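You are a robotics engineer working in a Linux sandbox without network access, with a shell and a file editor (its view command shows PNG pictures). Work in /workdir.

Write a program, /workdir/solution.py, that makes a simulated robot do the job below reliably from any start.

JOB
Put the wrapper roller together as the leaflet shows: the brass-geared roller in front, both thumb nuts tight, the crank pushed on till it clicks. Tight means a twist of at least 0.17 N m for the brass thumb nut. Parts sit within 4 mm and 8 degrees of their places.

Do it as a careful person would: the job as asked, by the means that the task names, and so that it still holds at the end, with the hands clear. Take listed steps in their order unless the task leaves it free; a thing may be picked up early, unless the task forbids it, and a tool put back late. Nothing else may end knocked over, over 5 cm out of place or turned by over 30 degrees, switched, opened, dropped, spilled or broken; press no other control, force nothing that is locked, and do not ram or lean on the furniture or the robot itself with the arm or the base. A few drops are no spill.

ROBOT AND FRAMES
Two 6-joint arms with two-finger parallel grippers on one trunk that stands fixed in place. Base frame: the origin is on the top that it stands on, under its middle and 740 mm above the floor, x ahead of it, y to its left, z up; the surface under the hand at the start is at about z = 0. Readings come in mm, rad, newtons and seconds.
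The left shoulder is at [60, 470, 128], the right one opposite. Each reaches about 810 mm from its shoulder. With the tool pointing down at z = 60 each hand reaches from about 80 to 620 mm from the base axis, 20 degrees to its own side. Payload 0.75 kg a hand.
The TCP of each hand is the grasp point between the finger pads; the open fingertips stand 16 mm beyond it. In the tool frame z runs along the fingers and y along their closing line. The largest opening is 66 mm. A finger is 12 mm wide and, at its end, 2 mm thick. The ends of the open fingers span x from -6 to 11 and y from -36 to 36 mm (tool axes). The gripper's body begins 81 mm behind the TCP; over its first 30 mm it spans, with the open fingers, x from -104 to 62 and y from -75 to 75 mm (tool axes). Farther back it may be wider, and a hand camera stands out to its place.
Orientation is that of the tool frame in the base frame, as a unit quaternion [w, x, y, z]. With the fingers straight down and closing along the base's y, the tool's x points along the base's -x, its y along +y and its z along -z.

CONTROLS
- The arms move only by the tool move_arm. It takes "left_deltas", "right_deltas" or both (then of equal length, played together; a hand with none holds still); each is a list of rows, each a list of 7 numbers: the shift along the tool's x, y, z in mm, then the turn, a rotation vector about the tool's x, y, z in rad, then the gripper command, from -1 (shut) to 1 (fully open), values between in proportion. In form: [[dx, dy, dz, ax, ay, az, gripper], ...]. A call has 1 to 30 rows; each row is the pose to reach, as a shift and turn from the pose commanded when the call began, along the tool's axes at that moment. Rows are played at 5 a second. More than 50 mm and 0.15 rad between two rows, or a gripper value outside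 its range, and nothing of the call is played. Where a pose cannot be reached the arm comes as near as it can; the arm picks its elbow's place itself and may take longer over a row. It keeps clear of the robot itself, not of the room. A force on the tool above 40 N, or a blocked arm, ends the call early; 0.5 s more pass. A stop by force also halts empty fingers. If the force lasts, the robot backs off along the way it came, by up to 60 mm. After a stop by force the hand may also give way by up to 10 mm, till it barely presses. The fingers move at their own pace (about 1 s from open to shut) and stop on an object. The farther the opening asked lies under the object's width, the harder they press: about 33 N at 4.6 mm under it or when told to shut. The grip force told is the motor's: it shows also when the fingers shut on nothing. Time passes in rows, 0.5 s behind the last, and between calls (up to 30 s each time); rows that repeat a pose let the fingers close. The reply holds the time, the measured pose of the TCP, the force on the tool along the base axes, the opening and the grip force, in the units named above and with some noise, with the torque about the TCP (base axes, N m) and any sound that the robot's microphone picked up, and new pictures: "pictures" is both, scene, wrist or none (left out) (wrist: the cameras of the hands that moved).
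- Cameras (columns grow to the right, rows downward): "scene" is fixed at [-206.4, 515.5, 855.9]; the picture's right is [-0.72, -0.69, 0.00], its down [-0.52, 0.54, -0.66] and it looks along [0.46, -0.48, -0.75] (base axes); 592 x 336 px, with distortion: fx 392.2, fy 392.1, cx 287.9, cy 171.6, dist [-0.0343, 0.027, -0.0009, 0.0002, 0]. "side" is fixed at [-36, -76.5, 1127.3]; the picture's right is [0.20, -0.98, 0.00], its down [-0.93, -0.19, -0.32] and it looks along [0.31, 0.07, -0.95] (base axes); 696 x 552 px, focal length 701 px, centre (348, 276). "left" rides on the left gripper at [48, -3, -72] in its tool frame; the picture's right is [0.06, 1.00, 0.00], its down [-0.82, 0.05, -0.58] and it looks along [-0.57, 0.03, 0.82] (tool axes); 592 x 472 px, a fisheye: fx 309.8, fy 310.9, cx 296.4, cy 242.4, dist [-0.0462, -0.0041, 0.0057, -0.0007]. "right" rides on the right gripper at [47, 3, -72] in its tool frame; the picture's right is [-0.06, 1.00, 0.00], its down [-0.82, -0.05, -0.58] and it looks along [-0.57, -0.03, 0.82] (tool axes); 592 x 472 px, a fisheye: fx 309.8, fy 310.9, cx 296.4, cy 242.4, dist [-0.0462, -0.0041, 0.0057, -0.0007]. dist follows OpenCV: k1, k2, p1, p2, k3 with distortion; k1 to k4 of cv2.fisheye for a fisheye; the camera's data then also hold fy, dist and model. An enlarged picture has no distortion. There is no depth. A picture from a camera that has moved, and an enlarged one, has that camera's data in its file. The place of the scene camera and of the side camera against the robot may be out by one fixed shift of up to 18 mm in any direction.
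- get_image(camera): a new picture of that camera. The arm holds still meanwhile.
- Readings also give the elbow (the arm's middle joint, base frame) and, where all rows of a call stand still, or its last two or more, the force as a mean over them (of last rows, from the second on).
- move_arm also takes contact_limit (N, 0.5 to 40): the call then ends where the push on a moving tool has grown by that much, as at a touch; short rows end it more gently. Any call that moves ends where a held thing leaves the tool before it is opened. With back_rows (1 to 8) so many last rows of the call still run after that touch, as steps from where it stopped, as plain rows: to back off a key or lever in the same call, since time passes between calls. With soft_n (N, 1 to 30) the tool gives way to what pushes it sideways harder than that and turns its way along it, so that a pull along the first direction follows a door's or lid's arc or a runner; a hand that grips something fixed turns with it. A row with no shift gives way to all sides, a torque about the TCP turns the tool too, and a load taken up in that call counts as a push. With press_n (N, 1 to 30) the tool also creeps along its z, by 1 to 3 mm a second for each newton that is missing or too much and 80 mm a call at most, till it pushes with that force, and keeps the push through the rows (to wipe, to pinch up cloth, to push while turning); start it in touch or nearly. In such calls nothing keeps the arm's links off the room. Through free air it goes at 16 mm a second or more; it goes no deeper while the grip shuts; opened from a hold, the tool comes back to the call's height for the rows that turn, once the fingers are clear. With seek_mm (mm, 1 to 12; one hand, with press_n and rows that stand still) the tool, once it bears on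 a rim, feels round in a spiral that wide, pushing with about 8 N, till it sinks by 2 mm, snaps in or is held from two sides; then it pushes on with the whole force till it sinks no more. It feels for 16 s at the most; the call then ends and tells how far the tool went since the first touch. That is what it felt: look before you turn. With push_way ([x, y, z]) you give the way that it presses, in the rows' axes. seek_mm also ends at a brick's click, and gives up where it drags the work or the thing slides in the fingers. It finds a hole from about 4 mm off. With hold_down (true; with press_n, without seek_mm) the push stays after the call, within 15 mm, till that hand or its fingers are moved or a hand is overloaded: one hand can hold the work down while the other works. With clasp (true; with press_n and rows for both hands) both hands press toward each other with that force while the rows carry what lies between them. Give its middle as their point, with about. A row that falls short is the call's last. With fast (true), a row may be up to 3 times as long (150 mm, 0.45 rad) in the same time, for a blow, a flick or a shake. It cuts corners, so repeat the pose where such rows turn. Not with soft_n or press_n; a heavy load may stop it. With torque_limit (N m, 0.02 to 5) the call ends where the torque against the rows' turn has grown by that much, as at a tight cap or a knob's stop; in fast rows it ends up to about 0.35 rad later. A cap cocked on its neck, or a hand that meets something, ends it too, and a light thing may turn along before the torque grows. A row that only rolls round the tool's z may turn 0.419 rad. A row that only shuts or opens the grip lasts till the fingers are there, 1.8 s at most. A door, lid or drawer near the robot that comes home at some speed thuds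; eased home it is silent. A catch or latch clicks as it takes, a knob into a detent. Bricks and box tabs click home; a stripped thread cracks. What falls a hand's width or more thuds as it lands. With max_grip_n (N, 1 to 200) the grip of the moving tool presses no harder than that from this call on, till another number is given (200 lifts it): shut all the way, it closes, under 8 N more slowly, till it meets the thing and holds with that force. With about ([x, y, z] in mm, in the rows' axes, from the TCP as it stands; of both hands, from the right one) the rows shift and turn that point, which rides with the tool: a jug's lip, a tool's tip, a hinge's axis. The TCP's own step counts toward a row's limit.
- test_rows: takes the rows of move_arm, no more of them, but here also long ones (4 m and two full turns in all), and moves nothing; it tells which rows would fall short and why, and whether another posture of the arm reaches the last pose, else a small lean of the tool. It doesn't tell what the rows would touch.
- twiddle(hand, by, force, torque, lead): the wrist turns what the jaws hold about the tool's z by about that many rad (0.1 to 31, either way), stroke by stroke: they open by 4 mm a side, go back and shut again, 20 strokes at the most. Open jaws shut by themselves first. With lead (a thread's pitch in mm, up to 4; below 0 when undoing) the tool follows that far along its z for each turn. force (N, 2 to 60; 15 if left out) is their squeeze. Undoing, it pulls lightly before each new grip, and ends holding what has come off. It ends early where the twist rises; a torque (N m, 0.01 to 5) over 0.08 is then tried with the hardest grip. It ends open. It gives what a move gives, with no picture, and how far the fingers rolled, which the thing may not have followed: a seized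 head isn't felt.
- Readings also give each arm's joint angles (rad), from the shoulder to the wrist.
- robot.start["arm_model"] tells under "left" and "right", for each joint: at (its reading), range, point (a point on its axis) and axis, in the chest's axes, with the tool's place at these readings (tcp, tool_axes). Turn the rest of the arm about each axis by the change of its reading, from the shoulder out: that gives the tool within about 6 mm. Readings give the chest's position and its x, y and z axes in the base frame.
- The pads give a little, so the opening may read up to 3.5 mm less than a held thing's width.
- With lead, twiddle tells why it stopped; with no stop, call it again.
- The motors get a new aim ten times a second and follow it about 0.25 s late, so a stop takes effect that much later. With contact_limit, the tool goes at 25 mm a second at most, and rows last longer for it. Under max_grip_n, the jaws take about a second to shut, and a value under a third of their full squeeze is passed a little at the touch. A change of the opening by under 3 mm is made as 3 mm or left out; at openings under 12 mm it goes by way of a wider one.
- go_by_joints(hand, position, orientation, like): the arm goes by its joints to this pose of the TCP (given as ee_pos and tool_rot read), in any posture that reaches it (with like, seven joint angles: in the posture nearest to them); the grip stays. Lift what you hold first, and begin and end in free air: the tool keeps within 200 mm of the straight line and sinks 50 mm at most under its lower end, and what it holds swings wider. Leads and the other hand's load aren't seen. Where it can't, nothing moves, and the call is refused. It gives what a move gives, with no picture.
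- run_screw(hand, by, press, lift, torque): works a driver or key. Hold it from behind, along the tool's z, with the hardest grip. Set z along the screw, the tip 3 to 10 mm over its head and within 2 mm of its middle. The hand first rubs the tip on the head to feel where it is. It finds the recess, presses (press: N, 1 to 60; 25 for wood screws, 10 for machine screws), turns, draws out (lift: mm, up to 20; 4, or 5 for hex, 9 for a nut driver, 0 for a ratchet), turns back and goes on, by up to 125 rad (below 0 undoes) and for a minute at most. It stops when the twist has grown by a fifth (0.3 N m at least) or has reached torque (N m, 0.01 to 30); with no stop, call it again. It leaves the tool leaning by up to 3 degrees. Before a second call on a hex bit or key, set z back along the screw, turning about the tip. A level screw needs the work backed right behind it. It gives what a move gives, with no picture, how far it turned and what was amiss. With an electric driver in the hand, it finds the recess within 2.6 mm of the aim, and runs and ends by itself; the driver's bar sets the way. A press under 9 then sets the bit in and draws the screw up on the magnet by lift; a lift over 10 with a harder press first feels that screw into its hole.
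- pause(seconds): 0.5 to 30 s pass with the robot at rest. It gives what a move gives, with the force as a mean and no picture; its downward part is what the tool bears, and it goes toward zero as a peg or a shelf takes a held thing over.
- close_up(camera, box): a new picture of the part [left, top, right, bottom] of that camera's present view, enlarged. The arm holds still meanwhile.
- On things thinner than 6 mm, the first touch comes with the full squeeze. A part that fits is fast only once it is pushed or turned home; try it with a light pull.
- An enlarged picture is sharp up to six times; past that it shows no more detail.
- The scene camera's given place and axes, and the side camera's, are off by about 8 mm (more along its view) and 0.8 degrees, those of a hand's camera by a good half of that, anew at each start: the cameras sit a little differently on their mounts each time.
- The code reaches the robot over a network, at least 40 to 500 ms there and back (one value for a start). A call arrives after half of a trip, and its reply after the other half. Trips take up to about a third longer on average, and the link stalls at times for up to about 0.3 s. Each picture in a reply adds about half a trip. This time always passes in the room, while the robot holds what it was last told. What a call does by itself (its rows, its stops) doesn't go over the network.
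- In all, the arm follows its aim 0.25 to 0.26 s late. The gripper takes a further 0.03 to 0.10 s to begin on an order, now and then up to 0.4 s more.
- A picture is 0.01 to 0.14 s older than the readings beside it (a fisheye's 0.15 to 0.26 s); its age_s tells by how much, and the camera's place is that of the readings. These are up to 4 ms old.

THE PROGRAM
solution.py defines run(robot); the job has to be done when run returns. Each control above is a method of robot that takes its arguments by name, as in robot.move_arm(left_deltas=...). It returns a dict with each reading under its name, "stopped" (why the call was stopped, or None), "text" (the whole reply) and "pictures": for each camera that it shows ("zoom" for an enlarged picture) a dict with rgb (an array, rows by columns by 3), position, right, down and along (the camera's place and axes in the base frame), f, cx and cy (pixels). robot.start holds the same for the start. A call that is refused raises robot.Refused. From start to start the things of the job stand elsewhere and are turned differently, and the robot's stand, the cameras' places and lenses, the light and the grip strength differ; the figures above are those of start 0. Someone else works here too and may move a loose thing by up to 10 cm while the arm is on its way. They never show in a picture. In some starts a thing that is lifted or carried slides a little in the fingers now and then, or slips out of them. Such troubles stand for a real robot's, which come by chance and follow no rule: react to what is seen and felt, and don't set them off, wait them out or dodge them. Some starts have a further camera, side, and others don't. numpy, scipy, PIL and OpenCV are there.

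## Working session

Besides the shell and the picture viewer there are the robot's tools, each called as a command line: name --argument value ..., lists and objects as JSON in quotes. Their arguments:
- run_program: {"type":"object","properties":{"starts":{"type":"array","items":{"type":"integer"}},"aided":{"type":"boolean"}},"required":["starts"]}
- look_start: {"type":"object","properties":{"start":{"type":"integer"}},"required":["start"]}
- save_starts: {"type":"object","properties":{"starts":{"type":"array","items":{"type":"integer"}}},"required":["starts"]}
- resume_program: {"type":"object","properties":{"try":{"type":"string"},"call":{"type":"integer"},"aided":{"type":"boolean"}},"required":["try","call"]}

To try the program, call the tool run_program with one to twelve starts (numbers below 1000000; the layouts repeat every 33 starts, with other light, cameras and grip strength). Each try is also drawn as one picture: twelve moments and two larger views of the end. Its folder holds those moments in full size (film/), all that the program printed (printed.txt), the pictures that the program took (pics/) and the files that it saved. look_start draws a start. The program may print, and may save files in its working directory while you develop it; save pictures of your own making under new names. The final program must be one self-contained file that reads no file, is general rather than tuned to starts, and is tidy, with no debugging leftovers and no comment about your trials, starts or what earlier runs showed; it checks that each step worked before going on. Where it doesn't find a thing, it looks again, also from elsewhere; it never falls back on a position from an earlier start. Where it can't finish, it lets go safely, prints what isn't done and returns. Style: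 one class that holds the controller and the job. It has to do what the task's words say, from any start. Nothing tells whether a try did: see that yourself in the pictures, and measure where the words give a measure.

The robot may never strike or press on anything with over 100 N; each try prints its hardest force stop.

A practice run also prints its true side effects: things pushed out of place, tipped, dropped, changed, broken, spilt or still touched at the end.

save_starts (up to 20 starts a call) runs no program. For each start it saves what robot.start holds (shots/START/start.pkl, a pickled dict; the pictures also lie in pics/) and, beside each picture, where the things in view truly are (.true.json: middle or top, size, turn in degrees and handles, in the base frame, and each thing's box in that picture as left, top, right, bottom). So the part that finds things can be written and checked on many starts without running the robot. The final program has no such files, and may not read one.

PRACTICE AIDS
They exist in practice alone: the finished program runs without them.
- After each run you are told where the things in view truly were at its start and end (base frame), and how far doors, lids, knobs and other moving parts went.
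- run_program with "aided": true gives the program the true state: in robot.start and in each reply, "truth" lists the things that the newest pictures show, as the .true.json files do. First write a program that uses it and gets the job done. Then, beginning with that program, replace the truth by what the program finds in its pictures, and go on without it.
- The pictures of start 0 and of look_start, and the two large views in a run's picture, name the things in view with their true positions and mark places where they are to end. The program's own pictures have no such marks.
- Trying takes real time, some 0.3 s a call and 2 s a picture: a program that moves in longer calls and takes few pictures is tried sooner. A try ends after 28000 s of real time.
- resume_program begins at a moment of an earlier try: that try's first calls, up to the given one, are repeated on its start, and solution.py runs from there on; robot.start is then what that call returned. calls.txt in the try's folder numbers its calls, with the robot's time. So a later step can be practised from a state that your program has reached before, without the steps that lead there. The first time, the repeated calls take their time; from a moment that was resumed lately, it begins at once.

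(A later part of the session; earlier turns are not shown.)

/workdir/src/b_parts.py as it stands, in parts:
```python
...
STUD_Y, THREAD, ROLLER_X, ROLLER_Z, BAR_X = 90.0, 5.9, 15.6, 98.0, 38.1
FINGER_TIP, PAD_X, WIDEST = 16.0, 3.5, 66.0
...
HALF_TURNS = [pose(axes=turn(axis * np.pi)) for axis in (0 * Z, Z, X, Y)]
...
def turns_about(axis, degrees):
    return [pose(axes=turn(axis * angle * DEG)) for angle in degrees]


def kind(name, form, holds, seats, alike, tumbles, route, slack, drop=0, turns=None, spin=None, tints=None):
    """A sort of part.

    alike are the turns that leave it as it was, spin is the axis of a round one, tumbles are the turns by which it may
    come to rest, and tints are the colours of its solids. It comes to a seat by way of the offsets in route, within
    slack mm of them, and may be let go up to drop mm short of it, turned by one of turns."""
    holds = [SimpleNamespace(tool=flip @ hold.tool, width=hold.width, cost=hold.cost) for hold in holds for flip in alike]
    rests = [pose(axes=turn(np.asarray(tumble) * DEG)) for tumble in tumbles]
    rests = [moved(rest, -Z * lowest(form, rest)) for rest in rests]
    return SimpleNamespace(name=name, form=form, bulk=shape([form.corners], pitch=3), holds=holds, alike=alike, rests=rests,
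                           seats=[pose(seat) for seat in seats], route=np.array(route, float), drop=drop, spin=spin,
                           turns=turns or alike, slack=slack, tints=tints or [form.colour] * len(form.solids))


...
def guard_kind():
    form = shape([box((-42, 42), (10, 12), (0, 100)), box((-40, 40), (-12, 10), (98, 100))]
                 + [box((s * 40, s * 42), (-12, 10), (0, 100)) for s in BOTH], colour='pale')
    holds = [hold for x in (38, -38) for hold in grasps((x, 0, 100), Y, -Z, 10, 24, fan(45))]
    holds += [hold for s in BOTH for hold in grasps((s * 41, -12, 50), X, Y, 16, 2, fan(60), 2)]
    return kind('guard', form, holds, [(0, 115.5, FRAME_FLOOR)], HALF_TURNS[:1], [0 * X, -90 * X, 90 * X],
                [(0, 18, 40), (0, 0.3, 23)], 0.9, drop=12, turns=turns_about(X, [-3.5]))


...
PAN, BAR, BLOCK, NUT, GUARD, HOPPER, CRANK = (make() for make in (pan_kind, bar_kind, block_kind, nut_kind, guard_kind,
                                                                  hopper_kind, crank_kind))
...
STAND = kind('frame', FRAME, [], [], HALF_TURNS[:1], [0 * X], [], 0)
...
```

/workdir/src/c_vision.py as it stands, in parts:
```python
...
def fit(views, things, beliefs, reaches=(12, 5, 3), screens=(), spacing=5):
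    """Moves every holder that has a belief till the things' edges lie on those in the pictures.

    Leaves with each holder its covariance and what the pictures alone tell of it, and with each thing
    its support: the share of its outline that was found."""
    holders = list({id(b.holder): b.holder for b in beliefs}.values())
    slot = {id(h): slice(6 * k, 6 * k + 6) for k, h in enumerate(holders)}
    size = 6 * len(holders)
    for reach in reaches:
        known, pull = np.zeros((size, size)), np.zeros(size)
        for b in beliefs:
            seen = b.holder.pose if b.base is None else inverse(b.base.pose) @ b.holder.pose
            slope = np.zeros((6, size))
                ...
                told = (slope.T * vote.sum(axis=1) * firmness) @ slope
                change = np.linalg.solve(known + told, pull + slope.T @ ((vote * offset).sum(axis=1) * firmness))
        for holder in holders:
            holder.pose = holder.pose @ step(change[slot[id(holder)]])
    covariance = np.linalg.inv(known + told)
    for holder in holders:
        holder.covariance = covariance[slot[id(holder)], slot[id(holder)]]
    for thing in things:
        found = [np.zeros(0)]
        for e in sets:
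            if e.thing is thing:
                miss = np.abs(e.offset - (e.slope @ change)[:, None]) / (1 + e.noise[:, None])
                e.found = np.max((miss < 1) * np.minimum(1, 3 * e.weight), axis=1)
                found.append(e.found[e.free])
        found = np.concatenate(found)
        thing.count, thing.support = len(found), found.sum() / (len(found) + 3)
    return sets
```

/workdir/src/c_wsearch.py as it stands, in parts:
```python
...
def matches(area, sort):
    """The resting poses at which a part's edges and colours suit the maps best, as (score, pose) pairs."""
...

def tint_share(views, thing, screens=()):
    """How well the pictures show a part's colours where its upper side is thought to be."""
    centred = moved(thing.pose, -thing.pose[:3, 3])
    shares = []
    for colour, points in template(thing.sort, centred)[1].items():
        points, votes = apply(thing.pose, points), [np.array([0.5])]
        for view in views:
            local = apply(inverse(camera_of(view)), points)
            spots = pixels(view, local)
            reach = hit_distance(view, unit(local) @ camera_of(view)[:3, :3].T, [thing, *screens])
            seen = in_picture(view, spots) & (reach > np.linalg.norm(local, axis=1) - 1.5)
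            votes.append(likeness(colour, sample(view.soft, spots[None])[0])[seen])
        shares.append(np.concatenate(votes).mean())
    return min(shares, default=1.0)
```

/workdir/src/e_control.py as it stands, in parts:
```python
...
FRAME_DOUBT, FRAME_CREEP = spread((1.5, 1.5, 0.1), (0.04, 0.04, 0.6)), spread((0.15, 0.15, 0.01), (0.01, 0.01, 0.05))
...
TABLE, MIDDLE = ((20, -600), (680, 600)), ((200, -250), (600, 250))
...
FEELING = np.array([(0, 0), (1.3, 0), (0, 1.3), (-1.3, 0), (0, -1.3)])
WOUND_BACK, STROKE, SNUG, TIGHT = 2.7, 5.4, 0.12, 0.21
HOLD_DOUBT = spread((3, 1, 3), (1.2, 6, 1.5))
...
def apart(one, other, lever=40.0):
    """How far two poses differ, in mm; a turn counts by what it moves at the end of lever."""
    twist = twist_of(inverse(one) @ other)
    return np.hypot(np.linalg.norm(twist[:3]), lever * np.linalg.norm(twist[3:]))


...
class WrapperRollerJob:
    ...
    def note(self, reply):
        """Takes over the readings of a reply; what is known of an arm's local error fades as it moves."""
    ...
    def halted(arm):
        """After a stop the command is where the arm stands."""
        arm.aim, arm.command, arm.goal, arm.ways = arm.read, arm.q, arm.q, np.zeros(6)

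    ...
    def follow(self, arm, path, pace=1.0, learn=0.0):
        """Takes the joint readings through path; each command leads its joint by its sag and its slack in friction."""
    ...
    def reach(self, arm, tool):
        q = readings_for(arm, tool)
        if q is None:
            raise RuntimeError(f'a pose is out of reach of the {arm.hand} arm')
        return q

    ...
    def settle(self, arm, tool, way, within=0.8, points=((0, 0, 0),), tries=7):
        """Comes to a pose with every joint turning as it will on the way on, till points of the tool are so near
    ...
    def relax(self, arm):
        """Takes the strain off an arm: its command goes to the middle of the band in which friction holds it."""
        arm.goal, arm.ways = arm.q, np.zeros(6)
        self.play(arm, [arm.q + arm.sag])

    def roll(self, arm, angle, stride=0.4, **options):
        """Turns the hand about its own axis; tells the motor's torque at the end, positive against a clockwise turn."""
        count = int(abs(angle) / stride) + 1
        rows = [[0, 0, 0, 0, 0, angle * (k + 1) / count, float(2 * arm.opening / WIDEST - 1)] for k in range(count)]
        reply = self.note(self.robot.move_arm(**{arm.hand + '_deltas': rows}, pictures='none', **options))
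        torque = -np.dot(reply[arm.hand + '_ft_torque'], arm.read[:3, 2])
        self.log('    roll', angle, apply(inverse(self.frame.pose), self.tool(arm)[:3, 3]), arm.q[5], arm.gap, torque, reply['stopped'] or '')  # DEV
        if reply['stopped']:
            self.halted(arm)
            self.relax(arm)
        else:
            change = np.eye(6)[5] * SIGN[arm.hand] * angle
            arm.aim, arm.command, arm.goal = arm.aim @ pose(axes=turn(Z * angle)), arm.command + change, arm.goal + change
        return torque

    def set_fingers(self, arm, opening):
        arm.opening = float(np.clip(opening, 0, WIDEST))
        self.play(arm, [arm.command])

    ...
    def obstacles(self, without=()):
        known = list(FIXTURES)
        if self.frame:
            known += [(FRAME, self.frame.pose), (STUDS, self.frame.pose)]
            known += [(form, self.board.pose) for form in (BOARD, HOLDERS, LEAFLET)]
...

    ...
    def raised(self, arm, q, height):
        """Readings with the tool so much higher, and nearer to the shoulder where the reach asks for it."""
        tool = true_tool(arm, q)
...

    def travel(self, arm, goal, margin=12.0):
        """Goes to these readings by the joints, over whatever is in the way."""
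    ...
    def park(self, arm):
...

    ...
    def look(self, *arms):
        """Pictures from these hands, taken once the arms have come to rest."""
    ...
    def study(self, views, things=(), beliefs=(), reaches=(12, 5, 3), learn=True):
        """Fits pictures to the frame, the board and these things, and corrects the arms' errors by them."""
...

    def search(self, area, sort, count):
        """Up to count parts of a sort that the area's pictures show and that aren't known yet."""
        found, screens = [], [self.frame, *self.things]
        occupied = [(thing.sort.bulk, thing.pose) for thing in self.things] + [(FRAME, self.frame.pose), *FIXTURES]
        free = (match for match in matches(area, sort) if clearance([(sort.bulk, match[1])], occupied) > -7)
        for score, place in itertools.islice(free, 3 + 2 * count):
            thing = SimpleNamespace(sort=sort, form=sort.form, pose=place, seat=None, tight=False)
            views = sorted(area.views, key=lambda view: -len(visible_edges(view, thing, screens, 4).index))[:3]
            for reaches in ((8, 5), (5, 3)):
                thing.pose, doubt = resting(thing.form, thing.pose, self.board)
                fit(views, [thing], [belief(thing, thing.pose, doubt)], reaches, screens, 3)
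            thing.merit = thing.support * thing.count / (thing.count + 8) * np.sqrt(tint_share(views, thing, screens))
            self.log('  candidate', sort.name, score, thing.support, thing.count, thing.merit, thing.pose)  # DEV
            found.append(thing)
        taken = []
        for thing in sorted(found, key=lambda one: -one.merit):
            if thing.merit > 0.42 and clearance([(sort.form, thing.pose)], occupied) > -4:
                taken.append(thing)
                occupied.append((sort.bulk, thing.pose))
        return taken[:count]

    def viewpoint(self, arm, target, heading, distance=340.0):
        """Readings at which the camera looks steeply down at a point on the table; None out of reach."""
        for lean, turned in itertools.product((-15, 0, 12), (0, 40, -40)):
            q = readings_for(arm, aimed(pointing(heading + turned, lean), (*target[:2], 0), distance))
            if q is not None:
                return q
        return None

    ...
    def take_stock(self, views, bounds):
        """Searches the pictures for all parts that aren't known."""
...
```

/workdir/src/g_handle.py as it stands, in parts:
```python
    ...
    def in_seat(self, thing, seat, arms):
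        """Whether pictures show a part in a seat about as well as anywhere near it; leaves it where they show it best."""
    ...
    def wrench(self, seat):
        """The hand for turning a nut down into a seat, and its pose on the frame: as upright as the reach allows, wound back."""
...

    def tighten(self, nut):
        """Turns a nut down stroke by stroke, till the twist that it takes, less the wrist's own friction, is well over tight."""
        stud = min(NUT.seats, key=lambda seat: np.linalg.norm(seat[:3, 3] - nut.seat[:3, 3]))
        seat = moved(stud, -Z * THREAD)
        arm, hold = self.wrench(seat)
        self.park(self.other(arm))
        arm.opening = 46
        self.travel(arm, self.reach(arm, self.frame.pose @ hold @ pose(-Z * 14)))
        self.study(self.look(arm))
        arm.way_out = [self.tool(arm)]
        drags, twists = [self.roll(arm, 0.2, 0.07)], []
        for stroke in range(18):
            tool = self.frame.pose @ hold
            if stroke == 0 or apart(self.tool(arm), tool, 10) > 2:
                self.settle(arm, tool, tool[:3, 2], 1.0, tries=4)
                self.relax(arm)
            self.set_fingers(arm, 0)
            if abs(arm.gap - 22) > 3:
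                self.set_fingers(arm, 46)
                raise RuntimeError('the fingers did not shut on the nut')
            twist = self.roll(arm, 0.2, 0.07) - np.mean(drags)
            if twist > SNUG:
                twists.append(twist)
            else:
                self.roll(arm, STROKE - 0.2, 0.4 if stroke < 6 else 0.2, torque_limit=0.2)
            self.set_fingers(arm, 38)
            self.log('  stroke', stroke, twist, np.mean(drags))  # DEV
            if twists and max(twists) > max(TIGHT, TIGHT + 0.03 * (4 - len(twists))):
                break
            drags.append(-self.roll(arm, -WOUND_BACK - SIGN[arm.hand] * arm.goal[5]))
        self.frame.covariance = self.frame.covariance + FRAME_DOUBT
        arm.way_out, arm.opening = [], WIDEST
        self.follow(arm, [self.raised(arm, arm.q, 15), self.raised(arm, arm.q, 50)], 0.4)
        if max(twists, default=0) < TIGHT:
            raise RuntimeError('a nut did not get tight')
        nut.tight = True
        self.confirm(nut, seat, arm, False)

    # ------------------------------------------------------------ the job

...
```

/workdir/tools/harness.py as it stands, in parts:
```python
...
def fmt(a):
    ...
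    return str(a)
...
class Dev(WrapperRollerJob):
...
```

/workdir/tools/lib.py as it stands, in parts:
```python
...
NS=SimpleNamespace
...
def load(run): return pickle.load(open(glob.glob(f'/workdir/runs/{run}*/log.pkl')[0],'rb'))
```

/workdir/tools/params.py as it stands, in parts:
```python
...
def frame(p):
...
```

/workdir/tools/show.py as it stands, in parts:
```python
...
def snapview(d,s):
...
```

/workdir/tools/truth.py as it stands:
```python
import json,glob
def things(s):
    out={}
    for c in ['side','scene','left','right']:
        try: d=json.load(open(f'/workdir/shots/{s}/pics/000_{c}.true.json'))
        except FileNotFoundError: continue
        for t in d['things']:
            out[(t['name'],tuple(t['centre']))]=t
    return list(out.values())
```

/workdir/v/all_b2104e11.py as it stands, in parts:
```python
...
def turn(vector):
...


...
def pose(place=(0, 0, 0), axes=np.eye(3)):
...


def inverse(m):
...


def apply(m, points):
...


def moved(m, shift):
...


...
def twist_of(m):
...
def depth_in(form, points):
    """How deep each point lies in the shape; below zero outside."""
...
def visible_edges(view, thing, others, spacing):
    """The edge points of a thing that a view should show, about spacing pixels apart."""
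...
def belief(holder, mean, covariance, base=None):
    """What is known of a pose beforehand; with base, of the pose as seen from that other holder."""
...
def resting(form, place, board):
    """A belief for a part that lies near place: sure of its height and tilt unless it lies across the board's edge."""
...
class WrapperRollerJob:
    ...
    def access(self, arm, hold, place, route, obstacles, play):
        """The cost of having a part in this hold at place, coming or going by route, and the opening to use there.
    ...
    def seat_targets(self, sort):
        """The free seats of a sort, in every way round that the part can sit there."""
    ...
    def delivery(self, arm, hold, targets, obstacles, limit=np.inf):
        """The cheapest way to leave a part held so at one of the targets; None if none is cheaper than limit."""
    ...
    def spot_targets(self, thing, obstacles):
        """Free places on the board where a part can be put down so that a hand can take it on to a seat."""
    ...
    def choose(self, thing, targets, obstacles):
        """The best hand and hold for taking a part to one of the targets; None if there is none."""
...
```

```bash
cd /workdir && cat tools/offline.py tools/plantest.py && cat > tools/frommark.py <<'EOF'
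"""job(run, n): a Dev job in the state of a mark, without a robot"""
import sys; sys.path.insert(0,'/workdir/tools')
from harness import *
def job(run,n):
    st=pickle.load(open(glob.glob('/workdir/runs/%s*/mark_%04d.pkl'%(run,n))[0],'rb'))
    s=Dev.__new__(Dev); s.robot=NS(n=n,time=0,truth=None); s.out=sys.stdout; s.snaps=[]; s.traces=[]; s.last_place=None
    K={k.name:k for k in LEAFLET_ORDER}
    s.things=[NS(**{'tight':False,**t,'sort':K[t['sort']],'form':K[t['sort']].form}) for t in st['things']]
    s.frame=NS(form=FRAME,pose=st['frame'],covariance=st['fcov'],support=0,count=0); s.board=NS(form=BOARD,pose=st['board'],support=0,count=0)
    s.arms=[NS(**{**a,'held':None if a['held'] is None else s.things[a['held']]}) for a in st['arms']]
    return s
EOF
cat > /tmp/t.py <<'EOF'
import sys; sys.path.insert(0,'/workdir/tools')
from frommark import *
s=job('027',602)
nut=[t for t in s.things if t.sort is NUT and t.seat is None][0]
print(fmt(nut.pose)); obs=s.obstacles([nut])
for arm in s.arms:
    print(arm.hand,sorted(round(float(s.access(arm,h,nut.pose,[LIFT*Z],obs,(24,16,10))[0]),2) for h in NUT.holds)[:4])
    print([ (d.cost if d else None) for d in (s.delivery(arm,h,s.seat_targets(NUT),obs) for h in NUT.holds[:3])])
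t=s.spot_targets(nut,obs); print(len(t),[(fmt(x.place),round(x.cost,2),x.leads_on()) for x in t[:6]])
print(s.choose(nut,t,obs))
EOF
python3 /tmp/t.py
```

```text
from lib import *
import truth as TR
from harness import fmt
class Off(WrapperRollerJob):
    def __init__(s,run):
        s.things=[]; s.board=s.frame=None; s.verbose=True
        s.arms=[SimpleNamespace(hand=hand,error=np.zeros(24),doubt=FIRST_DOUBT.copy(),q=None,opening=WIDEST,held=None,hold=None,mount=None) for hand in HANDS]
        s.views=[]
        for k,d in enumerate(pickle.load(open(f'/workdir/runs/{run}/views.pkl','rb'))):
            if d['gap']<60: continue
            arm=s.arms[HANDS.index(d['hand'])]; v=NS(**d['view']); v.soft=cv2.GaussianBlur(v.rgb.astype(np.float32),(0,0),0.7)
            v.carrier=NS(pose=true_tool(arm,d['q']),arm=arm,q=d['q'],gap=d['gap']); v.shows=None; v.n=k
            v.blinds=hand_bodies(pose(),d['gap'])[:4]+[(RAIL,pose())]; s.views.append(v)
    def log(s,*a):
        if s.verbose: print(*map(fmt,a))
    def snap(s,view,things,expected):
        s.log('  study',view.carrier.arm.hand[0],'d',twist_of(inverse(expected)@view.carrier.pose),' '.join('%s:%.2f/%d'%(t.sort.name[:5] if hasattr(t,'sort') else 'fb'[t is s.board],t.support,t.count) for t in [s.frame,s.board,*things]))
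import sys; sys.path.insert(0,'/workdir/tools')
from offline import *
def world(s):
    j=Off.__new__(Off); j.things=[]; j.verbose=False
    j.arms=[NS(hand=hand,error=np.zeros(24),q=None,opening=WIDEST,held=None,hold=None) for hand in HANDS]
    T=TR.things(s); fr=[t for t in T if 'frame' in t['name']][0]
    o=np.array(fr['centre'])-(0,14,77); j.frame=NS(form=FRAME,pose=pose(o)); j.board=NS(form=BOARD,pose=pose(o))
    K={'pan':PAN,'bar':BAR,'drive':DRIVE,'idler':IDLER,'block':BLOCK,'nut':NUT,'guard':GUARD,'hopper':HOPPER,'crank':CRANK}
    for t in T:
        k=[v for n,v in K.items() if n in t['name'].split()]
        if not k: continue
        k=k[0]; R=turn(Z*(t['yaw']+90)*DEG)
        if k in(DRIVE,IDLER): R=np.eye(3)
        elif k is CRANK: R=turn(-Y*90*DEG)
        elif t['tilt']>60: R=R@turn((Y if k is BAR else X)*90*DEG)
        P=pose(np.array(t['centre'])-R@k.form.centre,R)
        j.things.append(NS(sort=k,form=k.form,pose=P,seat=None,tilt=t['tilt']))
    return j
if __name__=='__main__':
  for s in map(int,sys.argv[1:]):
    j=world(s); out=[]; t0=time.time()
    for sort in LEAFLET_ORDER:
        for th in [t for t in j.things if t.sort is sort]:
            txt=sort.name[:4]+':'
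            for leg in range(3):
                p=j.plan(th)
                if not p: txt+='FAIL'; break
                tl=p.leave.target.place@p.hold.tool
                txt+='%s%.1f/%d%s '%(p.arm.hand[0],p.cost,np.degrees(np.arccos(-tl[2,2])),'d%d'%p.leave.drop if p.leave.drop else '')
                th.pose=p.leave.target.place; th.seat=p.leave.target.seat
                if th.seat is not None: break
            if th.seat is None: th.seat=j.seat_targets(sort)[0].seat; th.pose=j.frame.pose@th.seat
            out.append(txt.strip())
    print(s,j.frame.pose[:2,3].astype(int),' | '.join(out),'%.0fs'%(time.time()-t0),flush=True)Traceback (most recent call last):
  File "/tmp/t.py", line 4, in <module>
    nut=[t for t in s.things if t.sort is NUT and t.seat is None][0]
        ~~~~~~~~~~~~~~~~~~~~~~~~~~~~~~~~~~~~~~~~~~~~~~~~~~~~~~~~~^^^
IndexError: list index out of range
```

```bash
cd /workdir && ls runs/027_start3/mark* | tr '\n' ' ' | sed 's/runs.027_start3.//g'; sed -i "s/job('027',602)/job('027',449)/" /tmp/t.py && python3 /tmp/t.py; grep -E '^ *(609|616|624|630) ' runs/027_start3/log.txt | grep -e cand | cut -c1-120 | head
```

```text
mark_0421.pkl mark_0449.pkl mark_0559.pkl mark_0602.pkl mark_0609.pkl mark_0616.pkl mark_0624.pkl mark_0645.pkl mark_0669.pkl mark_0747.pkl mark_0762.pkl mark_0772.pkl mark_0798.pkl mark_0811.pkl mark_0869.pkl mark_0930.pkl mark_0991.pkl mark_1059.pkl mark_1087.pkl mark_1096.pkl mark_1159.pkl mark_1221.pkl mark_1286.pkl mark_1350.pkl mark_1378.pkl mark_1388.pkl [270.4 -189.1 28.6 -178.1 -23.8 1.0]
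left [inf, inf, inf, inf]
[np.float64(0.2658680530063602), np.float64(0.2658680530063602), np.float64(0.2658680530063602)]
right [inf, inf, inf, inf]
[None, None, None]
228 [('[285.8 0.9 8.0 0.0 0.0 0.5]', np.float64(0.27), True), ('[285.8 0.9 8.0 0.0 0.0 30.5]', np.float64(0.27), True), ('[285.8 0.9 8.0 0.0 0.0 60.5]', np.float64(0.27), True), ('[285.8 0.9 8.0 0.0 0.0 90.5]', np.float64(0.27), True), ('[285.8 0.9 8.0 0.0 0.0 120.5]', np.float64(0.27), True), ('[285.8 0.9 8.0 0.0 0.0 150.5]', np.float64(0.27), False)]
None
 609  954   candidate nut 0.78 0.54 32 0.43 [288.7 -73.1 8.1 0.3 0.1 0.3]
 609  954   candidate nut 0.75 0.79 39 0.63 [290.1 -68.3 26.1 -179.9 -5.0 0.4]
 609  954   candidate nut 0.35 0.78 38 0.61 [297.7 -66.0 19.5 81.1 -46.0 -46.1]
 609  954   candidate nut 0.35 0.45 30 0.34 [296.3 -72.1 19.7 70.9 -67.2 -66.9]
 609  954   candidate nut 0.35 0.78 33 0.61 [279.6 -72.5 19.7 62.2 79.9 79.3]
 616  970   candidate nut 0.85 0.94 48 0.80 [288.4 -73.7 8.2 -0.1 -0.2 -0.9]
 616  970   candidate nut 0.79 0.94 50 0.81 [288.4 -73.6 26.6 -179.9 -0.8 0.0]
 616  970   candidate nut 0.37 0.64 56 0.56 [280.2 -69.4 19.7 80.4 48.3 48.2]
 616  970   candidate nut 0.34 0.76 55 0.66 [296.2 -79.8 19.6 45.6 -96.8 -97.5]
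 616  970   candidate nut 0.33 0.70 60 0.61 [295.7 -65.9 19.8 85.2 -34.3 -34.3]
```

```bash
cd /workdir && cat >> tools/frommark.py <<'EOF'
from show import snapview
def survey_of(run):
    """job after bearings, and the survey views"""
    d=glob.glob('/workdir/runs/%s*'%run)[0]; n=int(sorted(glob.glob(d+'/mark_*.pkl'))[0][-8:-4]); s=job(run,n)
    S={x['n']:x for x in pickle.load(open(d+'/dev.pkl','rb'))['snaps'] if x['n']<=n}
    return s,[snapview(d,x)[0] for x in S.values()]
EOF
cat > /tmp/t.py <<'EOF'
import sys; sys.path.insert(0,'/workdir/tools')
from frommark import *
for run in ('024_start3','024_start12','023_start5'):
    s,views=survey_of(run); s.out=open('/dev/null','w')
    for th in s.things:
        if th.sort not in (GUARD,NUT): continue
        screens=[s.frame]+[t for t in s.things if t is not th]
        c=th.form.centre; base=th.pose
        for fl in (pose(),pose(c)@pose(axes=turn((Z if th.sort is GUARD else X)*np.pi))@pose(-c)):
            for k in (3,8):
                th.pose=base@fl
                vs=sorted(views,key=lambda v:-len(visible_edges(v,th,screens,4).index))[:k]
                for reaches in ((8,5),(5,3)):
                    th.pose,doubt=resting(th.form,th.pose,s.board); sets=fit(vs,[th],[belief(th,th.pose,doubt)],reaches,screens,3)
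                inner=np.concatenate([e.found[~e.free] for e in sets])
                print(run[4:] if k==3 else '',th.sort.name if k==3 else '',fmt(th.pose) if k==3 else '','| %d out %.2f/%d in %.2f/%d'%(k,th.support,th.count,inner.mean(),len(inner)),end='' if k==3 else '\n')
        th.pose=base
EOF
python3 /tmp/t.py
```

```text
start3 nut [270.0 -189.2 8.3 0.4 0.9 0.8] | 3 out 0.72/71 in 1.00/27   | 8 out 0.78/110 in 1.00/45
start3 nut [271.9 -185.2 26.0 180.0 2.1 -1.2] | 3 out 0.55/51 in 0.42/24   | 8 out 0.70/118 in 0.44/122
start3 nut [271.5 -184.5 25.7 -178.0 -26.9 1.5] | 3 out 0.49/53 in 0.63/54   | 8 out 0.51/93 in 0.57/82
start3 nut [270.0 -189.1 8.3 0.7 1.0 13.6] | 3 out 0.71/72 in 1.00/46   | 8 out 0.74/113 in 1.00/70
start3 guard [382.7 -193.2 8.5 0.0 0.8 -179.8] | 3 out 0.69/278 in 0.75/244   | 8 out 0.75/514 in 0.78/366
start3 guard [382.8 -194.3 8.0 -0.2 -0.1 0.5] | 3 out 0.86/304 in 0.81/278   | 8 out 0.88/519 in 0.84/351
start12 nut [297.5 -169.6 8.2 1.2 -0.2 -2.0] | 3 out 0.84/80 in 1.00/38   | 8 out 0.84/126 in 1.00/64
start12 nut [299.4 -165.7 25.2 179.8 6.3 -0.8] | 3 out 0.51/87 in 0.52/97   | 8 out 0.78/143 in 0.41/141
start12 nut [277.5 -83.0 8.7 0.5 -0.2 -3.2] | 3 out 0.78/71 in 1.00/42   | 8 out 0.85/112 in 1.00/66
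start12 nut [279.5 -79.3 26.2 179.7 0.8 0.1] | 3 out 0.64/85 in 0.41/87   | 8 out 0.54/137 in 0.48/125
start12 guard [342.5 309.6 17.4 3.4 -121.8 -129.4] | 3 out 0.83/177 in 0.55/99   | 8 out 0.82/301 in 0.64/175
start12 guard [343.7 308.3 20.7 -90.2 -1.8 4.1] | 3 out 0.79/188 in 0.57/272   | 8 out 0.71/311 in 0.54/412
start5 nut [275.8 -154.5 7.2 1.1 -0.2 -1.8] | 3 out 0.79/77 in 1.00/39   | 8 out 0.80/134 in 0.99/71
start5 nut [275.9 -155.0 28.3 -179.4 -1.0 0.3] | 3 out 0.65/91 in 0.41/100   | 8 out 0.74/154 in 0.45/150
start5 nut [294.8 -43.0 28.7 176.1 31.9 0.0] | 3 out 0.70/91 in 0.41/87   | 8 out 0.75/164 in 0.52/141
start5 nut [294.5 -44.3 7.6 -0.2 -0.3 15.7] | 3 out 0.78/78 in 1.00/37   | 8 out 0.84/141 in 1.00/70
start5 guard [376.0 -192.7 7.0 0.2 2.1 -179.6] | 3 out 0.83/274 in 0.76/242   | 8 out 0.78/500 in 0.76/396
start5 guard [376.2 -194.7 7.1 0.1 -0.3 0.5] | 3 out 0.87/328 in 0.85/301   | 8 out 0.90/526 in 0.81/403
```

```bash
cd /workdir && grep -e 'candidate guard' -e 'candidate pan' -e 'candidate bar' runs/024_start12/log.txt | head -17 | cut -c11-120; python3 - <<'EOF'
import sys; sys.path.insert(0,'/workdir/tools')
import truth as TR
print([(t['name'].split()[-1],t['centre'],t['yaw']) for t in TR.things(12)])
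EOF
```

```text
  candidate pan 0.80 0.96 293 0.93 [308.2 356.6 8.2 0.5 2.1 93.5]
  candidate pan 0.52 0.56 228 0.54 [332.5 357.7 7.6 -0.7 0.9 94.3]
  candidate pan 0.42 0.33 280 0.31 [280.8 343.8 8.2 0.2 -0.4 -0.4]
  candidate pan 0.40 0.55 55 0.30 [197.1 -315.2 5.7 15.5 -6.1 135.6]
  candidate pan 0.39 0.35 295 0.31 [281.4 326.4 8.1 0.1 -0.1 -1.4]
  candidate guard 0.92 0.77 286 0.74 [378.0 -192.8 8.0 0.5 0.6 -179.9]
  candidate guard 0.77 0.26 119 0.24 [302.2 -571.9 -0.1 1.9 -0.4 0.5]
  candidate guard 0.74 0.24 125 0.21 [302.8 -578.5 0.4 1.2 -1.2 -179.2]
  candidate guard 0.64 0.83 177 0.79 [342.2 309.4 17.2 3.3 -123.6 -126.7]
  candidate guard 0.62 0.77 175 0.73 [335.9 409.1 19.3 91.3 3.3 2.6]
  candidate bar 0.93 0.96 338 0.94 [517.8 -288.2 23.2 0.1 -2.0 0.0]
  candidate bar 0.91 0.91 344 0.89 [473.6 -288.5 22.4 0.2 -3.9 0.0]
  candidate bar 0.82 0.78 290 0.75 [517.8 -219.8 22.9 -0.9 -2.0 -0.2]
  candidate bar 0.80 0.37 155 0.35 [521.8 -65.4 23.0 -0.7 0.2 -179.4]
  candidate bar 0.75 0.53 335 0.50 [530.2 -289.5 3.7 -0.0 87.4 -0.0]
  candidate bar 0.75 0.40 185 0.37 [521.1 5.0 23.4 0.2 0.9 0.3]
  candidate bar 0.74 0.45 180 0.41 [520.2 54.9 24.6 1.0 0.9 0.8]
[('pan', [307.0, 354.0, 18.0], -176.0), ('bar', [515.0, -290.0, 23.0], -90.0), ('roller', [490.0, 281.0, 25.0], 0.0), ('block', [151.0, -46.0, 15.0], -75.0), ('bar', [470.0, -290.0, 23.0], -90.0), ('roller', [420.0, 292.0, 25.0], 0.0), ('block', [274.0, 184.0, 23.0], 175.0), ('hopper', [199.0, -313.0, 26.0], 47.0), ('guard', [375.0, -195.0, 58.0], -90.0), ('nut', [275.0, -85.0, 17.0], -90.0), ('nut', [295.0, -172.0, 17.0], 2.0), ('crank', [400.0, -317.0, 19.0], 0.0), ('frame', [415.0, 14.0, 77.0], -90.0), ('board', [385.0, 0.0, 11.0], -90.0), ('leaflet', [644.0, 4.0, 133.0], -90.0)]
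```

```bash
cd /workdir && cat > tools/ed.py <<'EOF'
def sub(path,a,b,cnt=1):
    path='/workdir/src/'+path if '/' not in path else path
    s=open(path).read()
    assert a in s,(path,a)
    open(path,'w').write(s.replace(a,b,cnt))
def between(path,a,b,new):
    path='/workdir/src/'+path if '/' not in path else path
    s=open(path).read(); i=s.index(a); j=s.index(b,i+1) if b else len(s)
    open(path,'w').write(s[:i]+new+s[j:])
EOF
python3 - <<'EOF'
import sys; sys.path.insert(0,'/workdir/tools')
from ed import *
between('e_control.py','    def roll(','    def set_fingers','''    def roll(self, arm, angle, stride=0.4, **options):
        """Turns the hand about its own axis; True if the torque against it stopped the turn."""
        count = int(abs(angle) / stride) + 1
        rows = [[0, 0, 0, 0, 0, angle * (k + 1) / count, float(2 * arm.opening / WIDEST - 1)] for k in range(count)]
        stopped = self.note(self.robot.move_arm(**{arm.hand + '_deltas': rows}, pictures='none', **options))['stopped']
        self.log('    roll', angle, apply(inverse(self.frame.pose), self.tool(arm)[:3, 3]), arm.q[5], arm.gap, -np.dot(self.reply[arm.hand + '_ft_torque'], arm.read[:3, 2]), (stopped or '')[:60])  # DEV
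        if stopped:
            self.halted(arm)
            self.relax(arm)
        else:
            change = np.eye(6)[5] * SIGN[arm.hand] * angle
            arm.aim, arm.command, arm.goal = arm.aim @ pose(axes=turn(Z * angle)), arm.command + change, arm.goal + change
        return 'torque' in (stopped or '')

''')
sub('e_control.py',"WOUND_BACK, STROKE, SNUG, TIGHT = 2.7, 5.4, 0.12, 0.21","WOUND_BACK, STROKE, SNUG, PROOFS = 2.75, 5.2, 0.13, (0.26, 0.24, 0.22, 0.2)")
between('g_handle.py','    def tighten(','    # ------------------------------------------------------------ the job','''    def tighten(self, nut):
        """Turns a nut down in long strokes till it is snug; it is tight once it then stands a short stroke with a proof twist."""
        stud = min(NUT.seats, key=lambda seat: np.linalg.norm(seat[:3, 3] - nut.seat[:3, 3]))
        seat = moved(stud, -Z * THREAD)
        arm, hold = self.wrench(seat)
        self.park(self.other(arm))
        arm.opening = 46
        self.travel(arm, self.reach(arm, self.frame.pose @ hold @ pose(-Z * 14)))
        self.study(self.look(arm))
        snug, proofs = False, itertools.chain(PROOFS, itertools.repeat(PROOFS[-1]))
        for stroke in range(20):
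            tool = self.frame.pose @ hold @ pose(axes=turn(Z * 0.12 * (stroke % 3)))
            self.roll(arm, SIGN[arm.hand] * (self.reach(arm, tool)[5] - arm.goal[5]))
            if apart(self.tool(arm), tool) > 2.5:
                self.settle(arm, tool, tool[:3, 2], 1.0, tries=4)
                self.relax(arm)
            self.set_fingers(arm, 0)
            if abs(arm.gap - 22) < 3 and snug:
                nut.tight, snug = self.roll(arm, 0.6, 0.12, torque_limit=next(proofs)), False
            elif abs(arm.gap - 22) < 3:
                snug = self.roll(arm, STROKE, 0.25, torque_limit=SNUG)
            astray = abs(arm.gap - 22) > 3 or apart(self.tool(arm), tool, 0) > 7
            self.set_fingers(arm, 40)
            if nut.tight or astray:
                break
        self.frame.covariance = self.frame.covariance + FRAME_DOUBT
        self.follow(arm, [self.raised(arm, arm.q, 15), self.raised(arm, arm.q, 50)], 0.4)
        self.set_fingers(arm, WIDEST)
        nut.tight = nut.tight and self.in_seat(nut, seat, [arm])
        if not nut.tight:
            raise RuntimeError('a nut did not get tight')
        nut.seat = seat

''')
# search: twins, inner edges, overlap
sub('c_vision.py','''        found = [np.zeros(0)]
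        for e in sets:
            if e.thing is thing:
                miss = np.abs(e.offset - (e.slope @ change)[:, None]) / (1 + e.noise[:, None])
                e.found = np.max((miss < 1) * np.minimum(1, 3 * e.weight), axis=1)
                found.append(e.found[e.free])
        found = np.concatenate(found)
        thing.count, thing.support = len(found), found.sum() / (len(found) + 3)
''','''        outline, inner = [], []
        for e in sets:
            if e.thing is thing:
                miss = np.abs(e.offset - (e.slope @ change)[:, None]) / (1 + e.noise[:, None])
                e.found = np.max((miss < 1) * np.minimum(1, 3 * e.weight), axis=1)
                outline += list(e.found[e.free])
                inner += list(e.found[~e.free])
        thing.count, thing.support = len(outline), sum(outline) / (len(outline) + 3)
        thing.detail = (sum(inner) + 3) / (len(inner) + 4)
''')
sub('c_vision.py','''    its support: the share of its outline that was found."""''','''    its support and its detail: the shares of its outline and of its other edges that were found."""''')
sub('b_parts.py',"turns=None, spin=None, tints=None):","turns=None, spin=None, tints=None, twins=1):")
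sub('b_parts.py','''    come to rest, and tints are the colours of its solids.''','''    come to rest, tints are the colours of its solids, and so many twins, half a turn apart, look the same from above.
   ''')
sub('b_parts.py',"turns=turns or alike, slack=slack,","turns=turns or alike, slack=slack, twins=HALF_TURNS[:twins],")
sub('b_parts.py',"drop=12, turns=turns_about(X, [-3.5]))","drop=12, turns=turns_about(X, [-3.5]), twins=2)")
between('e_control.py','    def search(','    def viewpoint','''    def search(self, area, sort, count):
        """Up to count parts of a sort that the area's pictures show and that aren't known yet."""
        found, screens = [], [self.frame, *self.things]
        occupied = [(thing.sort.bulk, thing.pose) for thing in self.things] + [(STAND.bulk, self.frame.pose), *FIXTURES]
        free = (match for match in matches(area, sort) if not overlaps(sort.bulk, match[1], occupied))
        for (score, place), twin in itertools.product(itertools.islice(free, 3 + 2 * count), sort.twins):
            thing = SimpleNamespace(sort=sort, form=sort.form, pose=place @ twin, seat=None, tight=False)
            views = sorted(area.views, key=lambda view: -len(visible_edges(view, thing, screens, 4).index))[:4]
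            for reaches in ((8, 5), (5, 3)):
                thing.pose, doubt = resting(thing.form, thing.pose, self.board)
                fit(views, [thing], [belief(thing, thing.pose, doubt)], reaches, screens, 3)
            edges = (0.7 * thing.support + 0.3 * thing.detail) * thing.count / (thing.count + 8)
            thing.merit = edges * np.sqrt(score * tint_share(views, thing, screens))
            self.log('  candidate', sort.name, score, thing.support, thing.detail, thing.count, thing.merit, thing.pose)  # DEV
            found.append(thing)
        taken = []
        for thing in sorted(found, key=lambda one: -one.merit):
            if thing.merit > 0.36 and not overlaps(sort.bulk, thing.pose, occupied):
                taken.append(thing)
                occupied.append((sort.bulk, thing.pose))
        return taken[:count]

''')
sub('c_wsearch.py','def tint_share(','''def overlaps(form, place, others):
    """Whether, seen from above, the inner part of a convex shape covers that of one of the others."""
    for other, there in others:
        for (one, here), (two, where) in itertools.permutations([(form, place), (other, there)]):
            points = apply(here, one.centre + np.vstack([(one.corners - one.centre) * share for share in (0, 0.35, 0.7)]))
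            points[:, 2] = min(apply(where, two.centre)[2], apply(here, one.centre)[2] + 15)
            if depth_in(two, apply(inverse(where), points)).max() > 1:
                return True
    return False


def tint_share(''')
EOF
cat > /tmp/t.py <<'EOF'
import sys; sys.path.insert(0,'/workdir/tools')
from frommark import *
import truth as TR
for run in sys.argv[1:]:
    s,views=survey_of(run); s.out=open('/tmp/cand.txt','w'); s.things=[]; t0=time.process_time()
    s.take_stock(views,TABLE); T=TR.things(int(run.split('start')[1])%33); fo=np.array([t for t in T if 'frame' in t['name']][0]['centre'])-(0,14,77)
    out=[]
    for th in s.things:
        c=apply(inverse(s.frame.pose)@th.pose,th.form.centre)+fo
        d=min(np.linalg.norm(c-t['centre']) for t in T if th.sort.name.split()[0] in t['name'].split())
        out.append('%s %.0f m%.2f'%(th.sort.name[:4],d,th.merit)+(' yaw%.0f'%np.degrees(twist_of(th.pose)[5]) if th.sort is GUARD else '')+(' FLIP' if th.sort is NUT and th.pose[2,2]<.9 else ''))
    print(run,len(s.things),'%.0fs'%(time.process_time()-t0),', '.join(out))
EOF
cp /tmp/t.py tools/searchtest.py; python3 tools/searchtest.py 024_start3 024_start12 023_start5
```

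```text
024_start3 12 10s hopp 1 m0.71, bloc 1 m0.79, bloc 1 m0.75, driv 1 m0.53, idle 1 m0.50, nut 1 m0.68, nut 1 m0.61, cran 2 m0.56, pan 1 m0.64, guar 1 m0.81 yaw0, bar 1 m0.90, bar 2 m0.84
024_start12 11 11s hopp 1 m0.70, bloc 1 m0.78, bloc 1 m0.70, driv 1 m0.47, idle 1 m0.49, nut 1 m0.63, nut 1 m0.49, pan 2 m0.76, guar 1 m0.85 yaw0, bar 1 m0.91, bar 0 m0.90
023_start5 12 11s hopp 3 m0.62, bloc 2 m0.79, bloc 2 m0.69, driv 2 m0.50, idle 2 m0.45, nut 2 m0.68, nut 1 m0.66, cran 1 m0.46, pan 2 m0.76, guar 1 m0.82 yaw0, bar 2 m0.91, bar 3 m0.91
```

```bash
cd /workdir && ls && wc -l src/*.py && cat solution.py
```

```text
pics
runs
shots
solution.py
src
start0
tools
v
  189 src/a_geometry.py
  182 src/b_parts.py
  209 src/c_vision.py
  147 src/c_wsearch.py
  103 src/d_arm.py
  424 src/e_control.py
  101 src/f_plan.py
  356 src/g_handle.py
 1711 total
import sys; sys.path.insert(0,'/workdir/tools')
from harness import *
class D(Dev):
    def crank_test(s,arm,target):
        s.mark('crank aligned')
        raise Exception('end')
def run(robot):
    j=D(robot)
    try:
        if not j.resume():
            for arm in j.arms: j.synchronise(arm)
            for arm in j.arms: j.park(arm)
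            j.get_bearings(); j.mark('bearings')
        else: j.recover()
        for sort in LEAFLET_ORDER: j.mount(sort)
    except Exception: j.log(traceback.format_exc()[-900:])
    finally: j.save()
```

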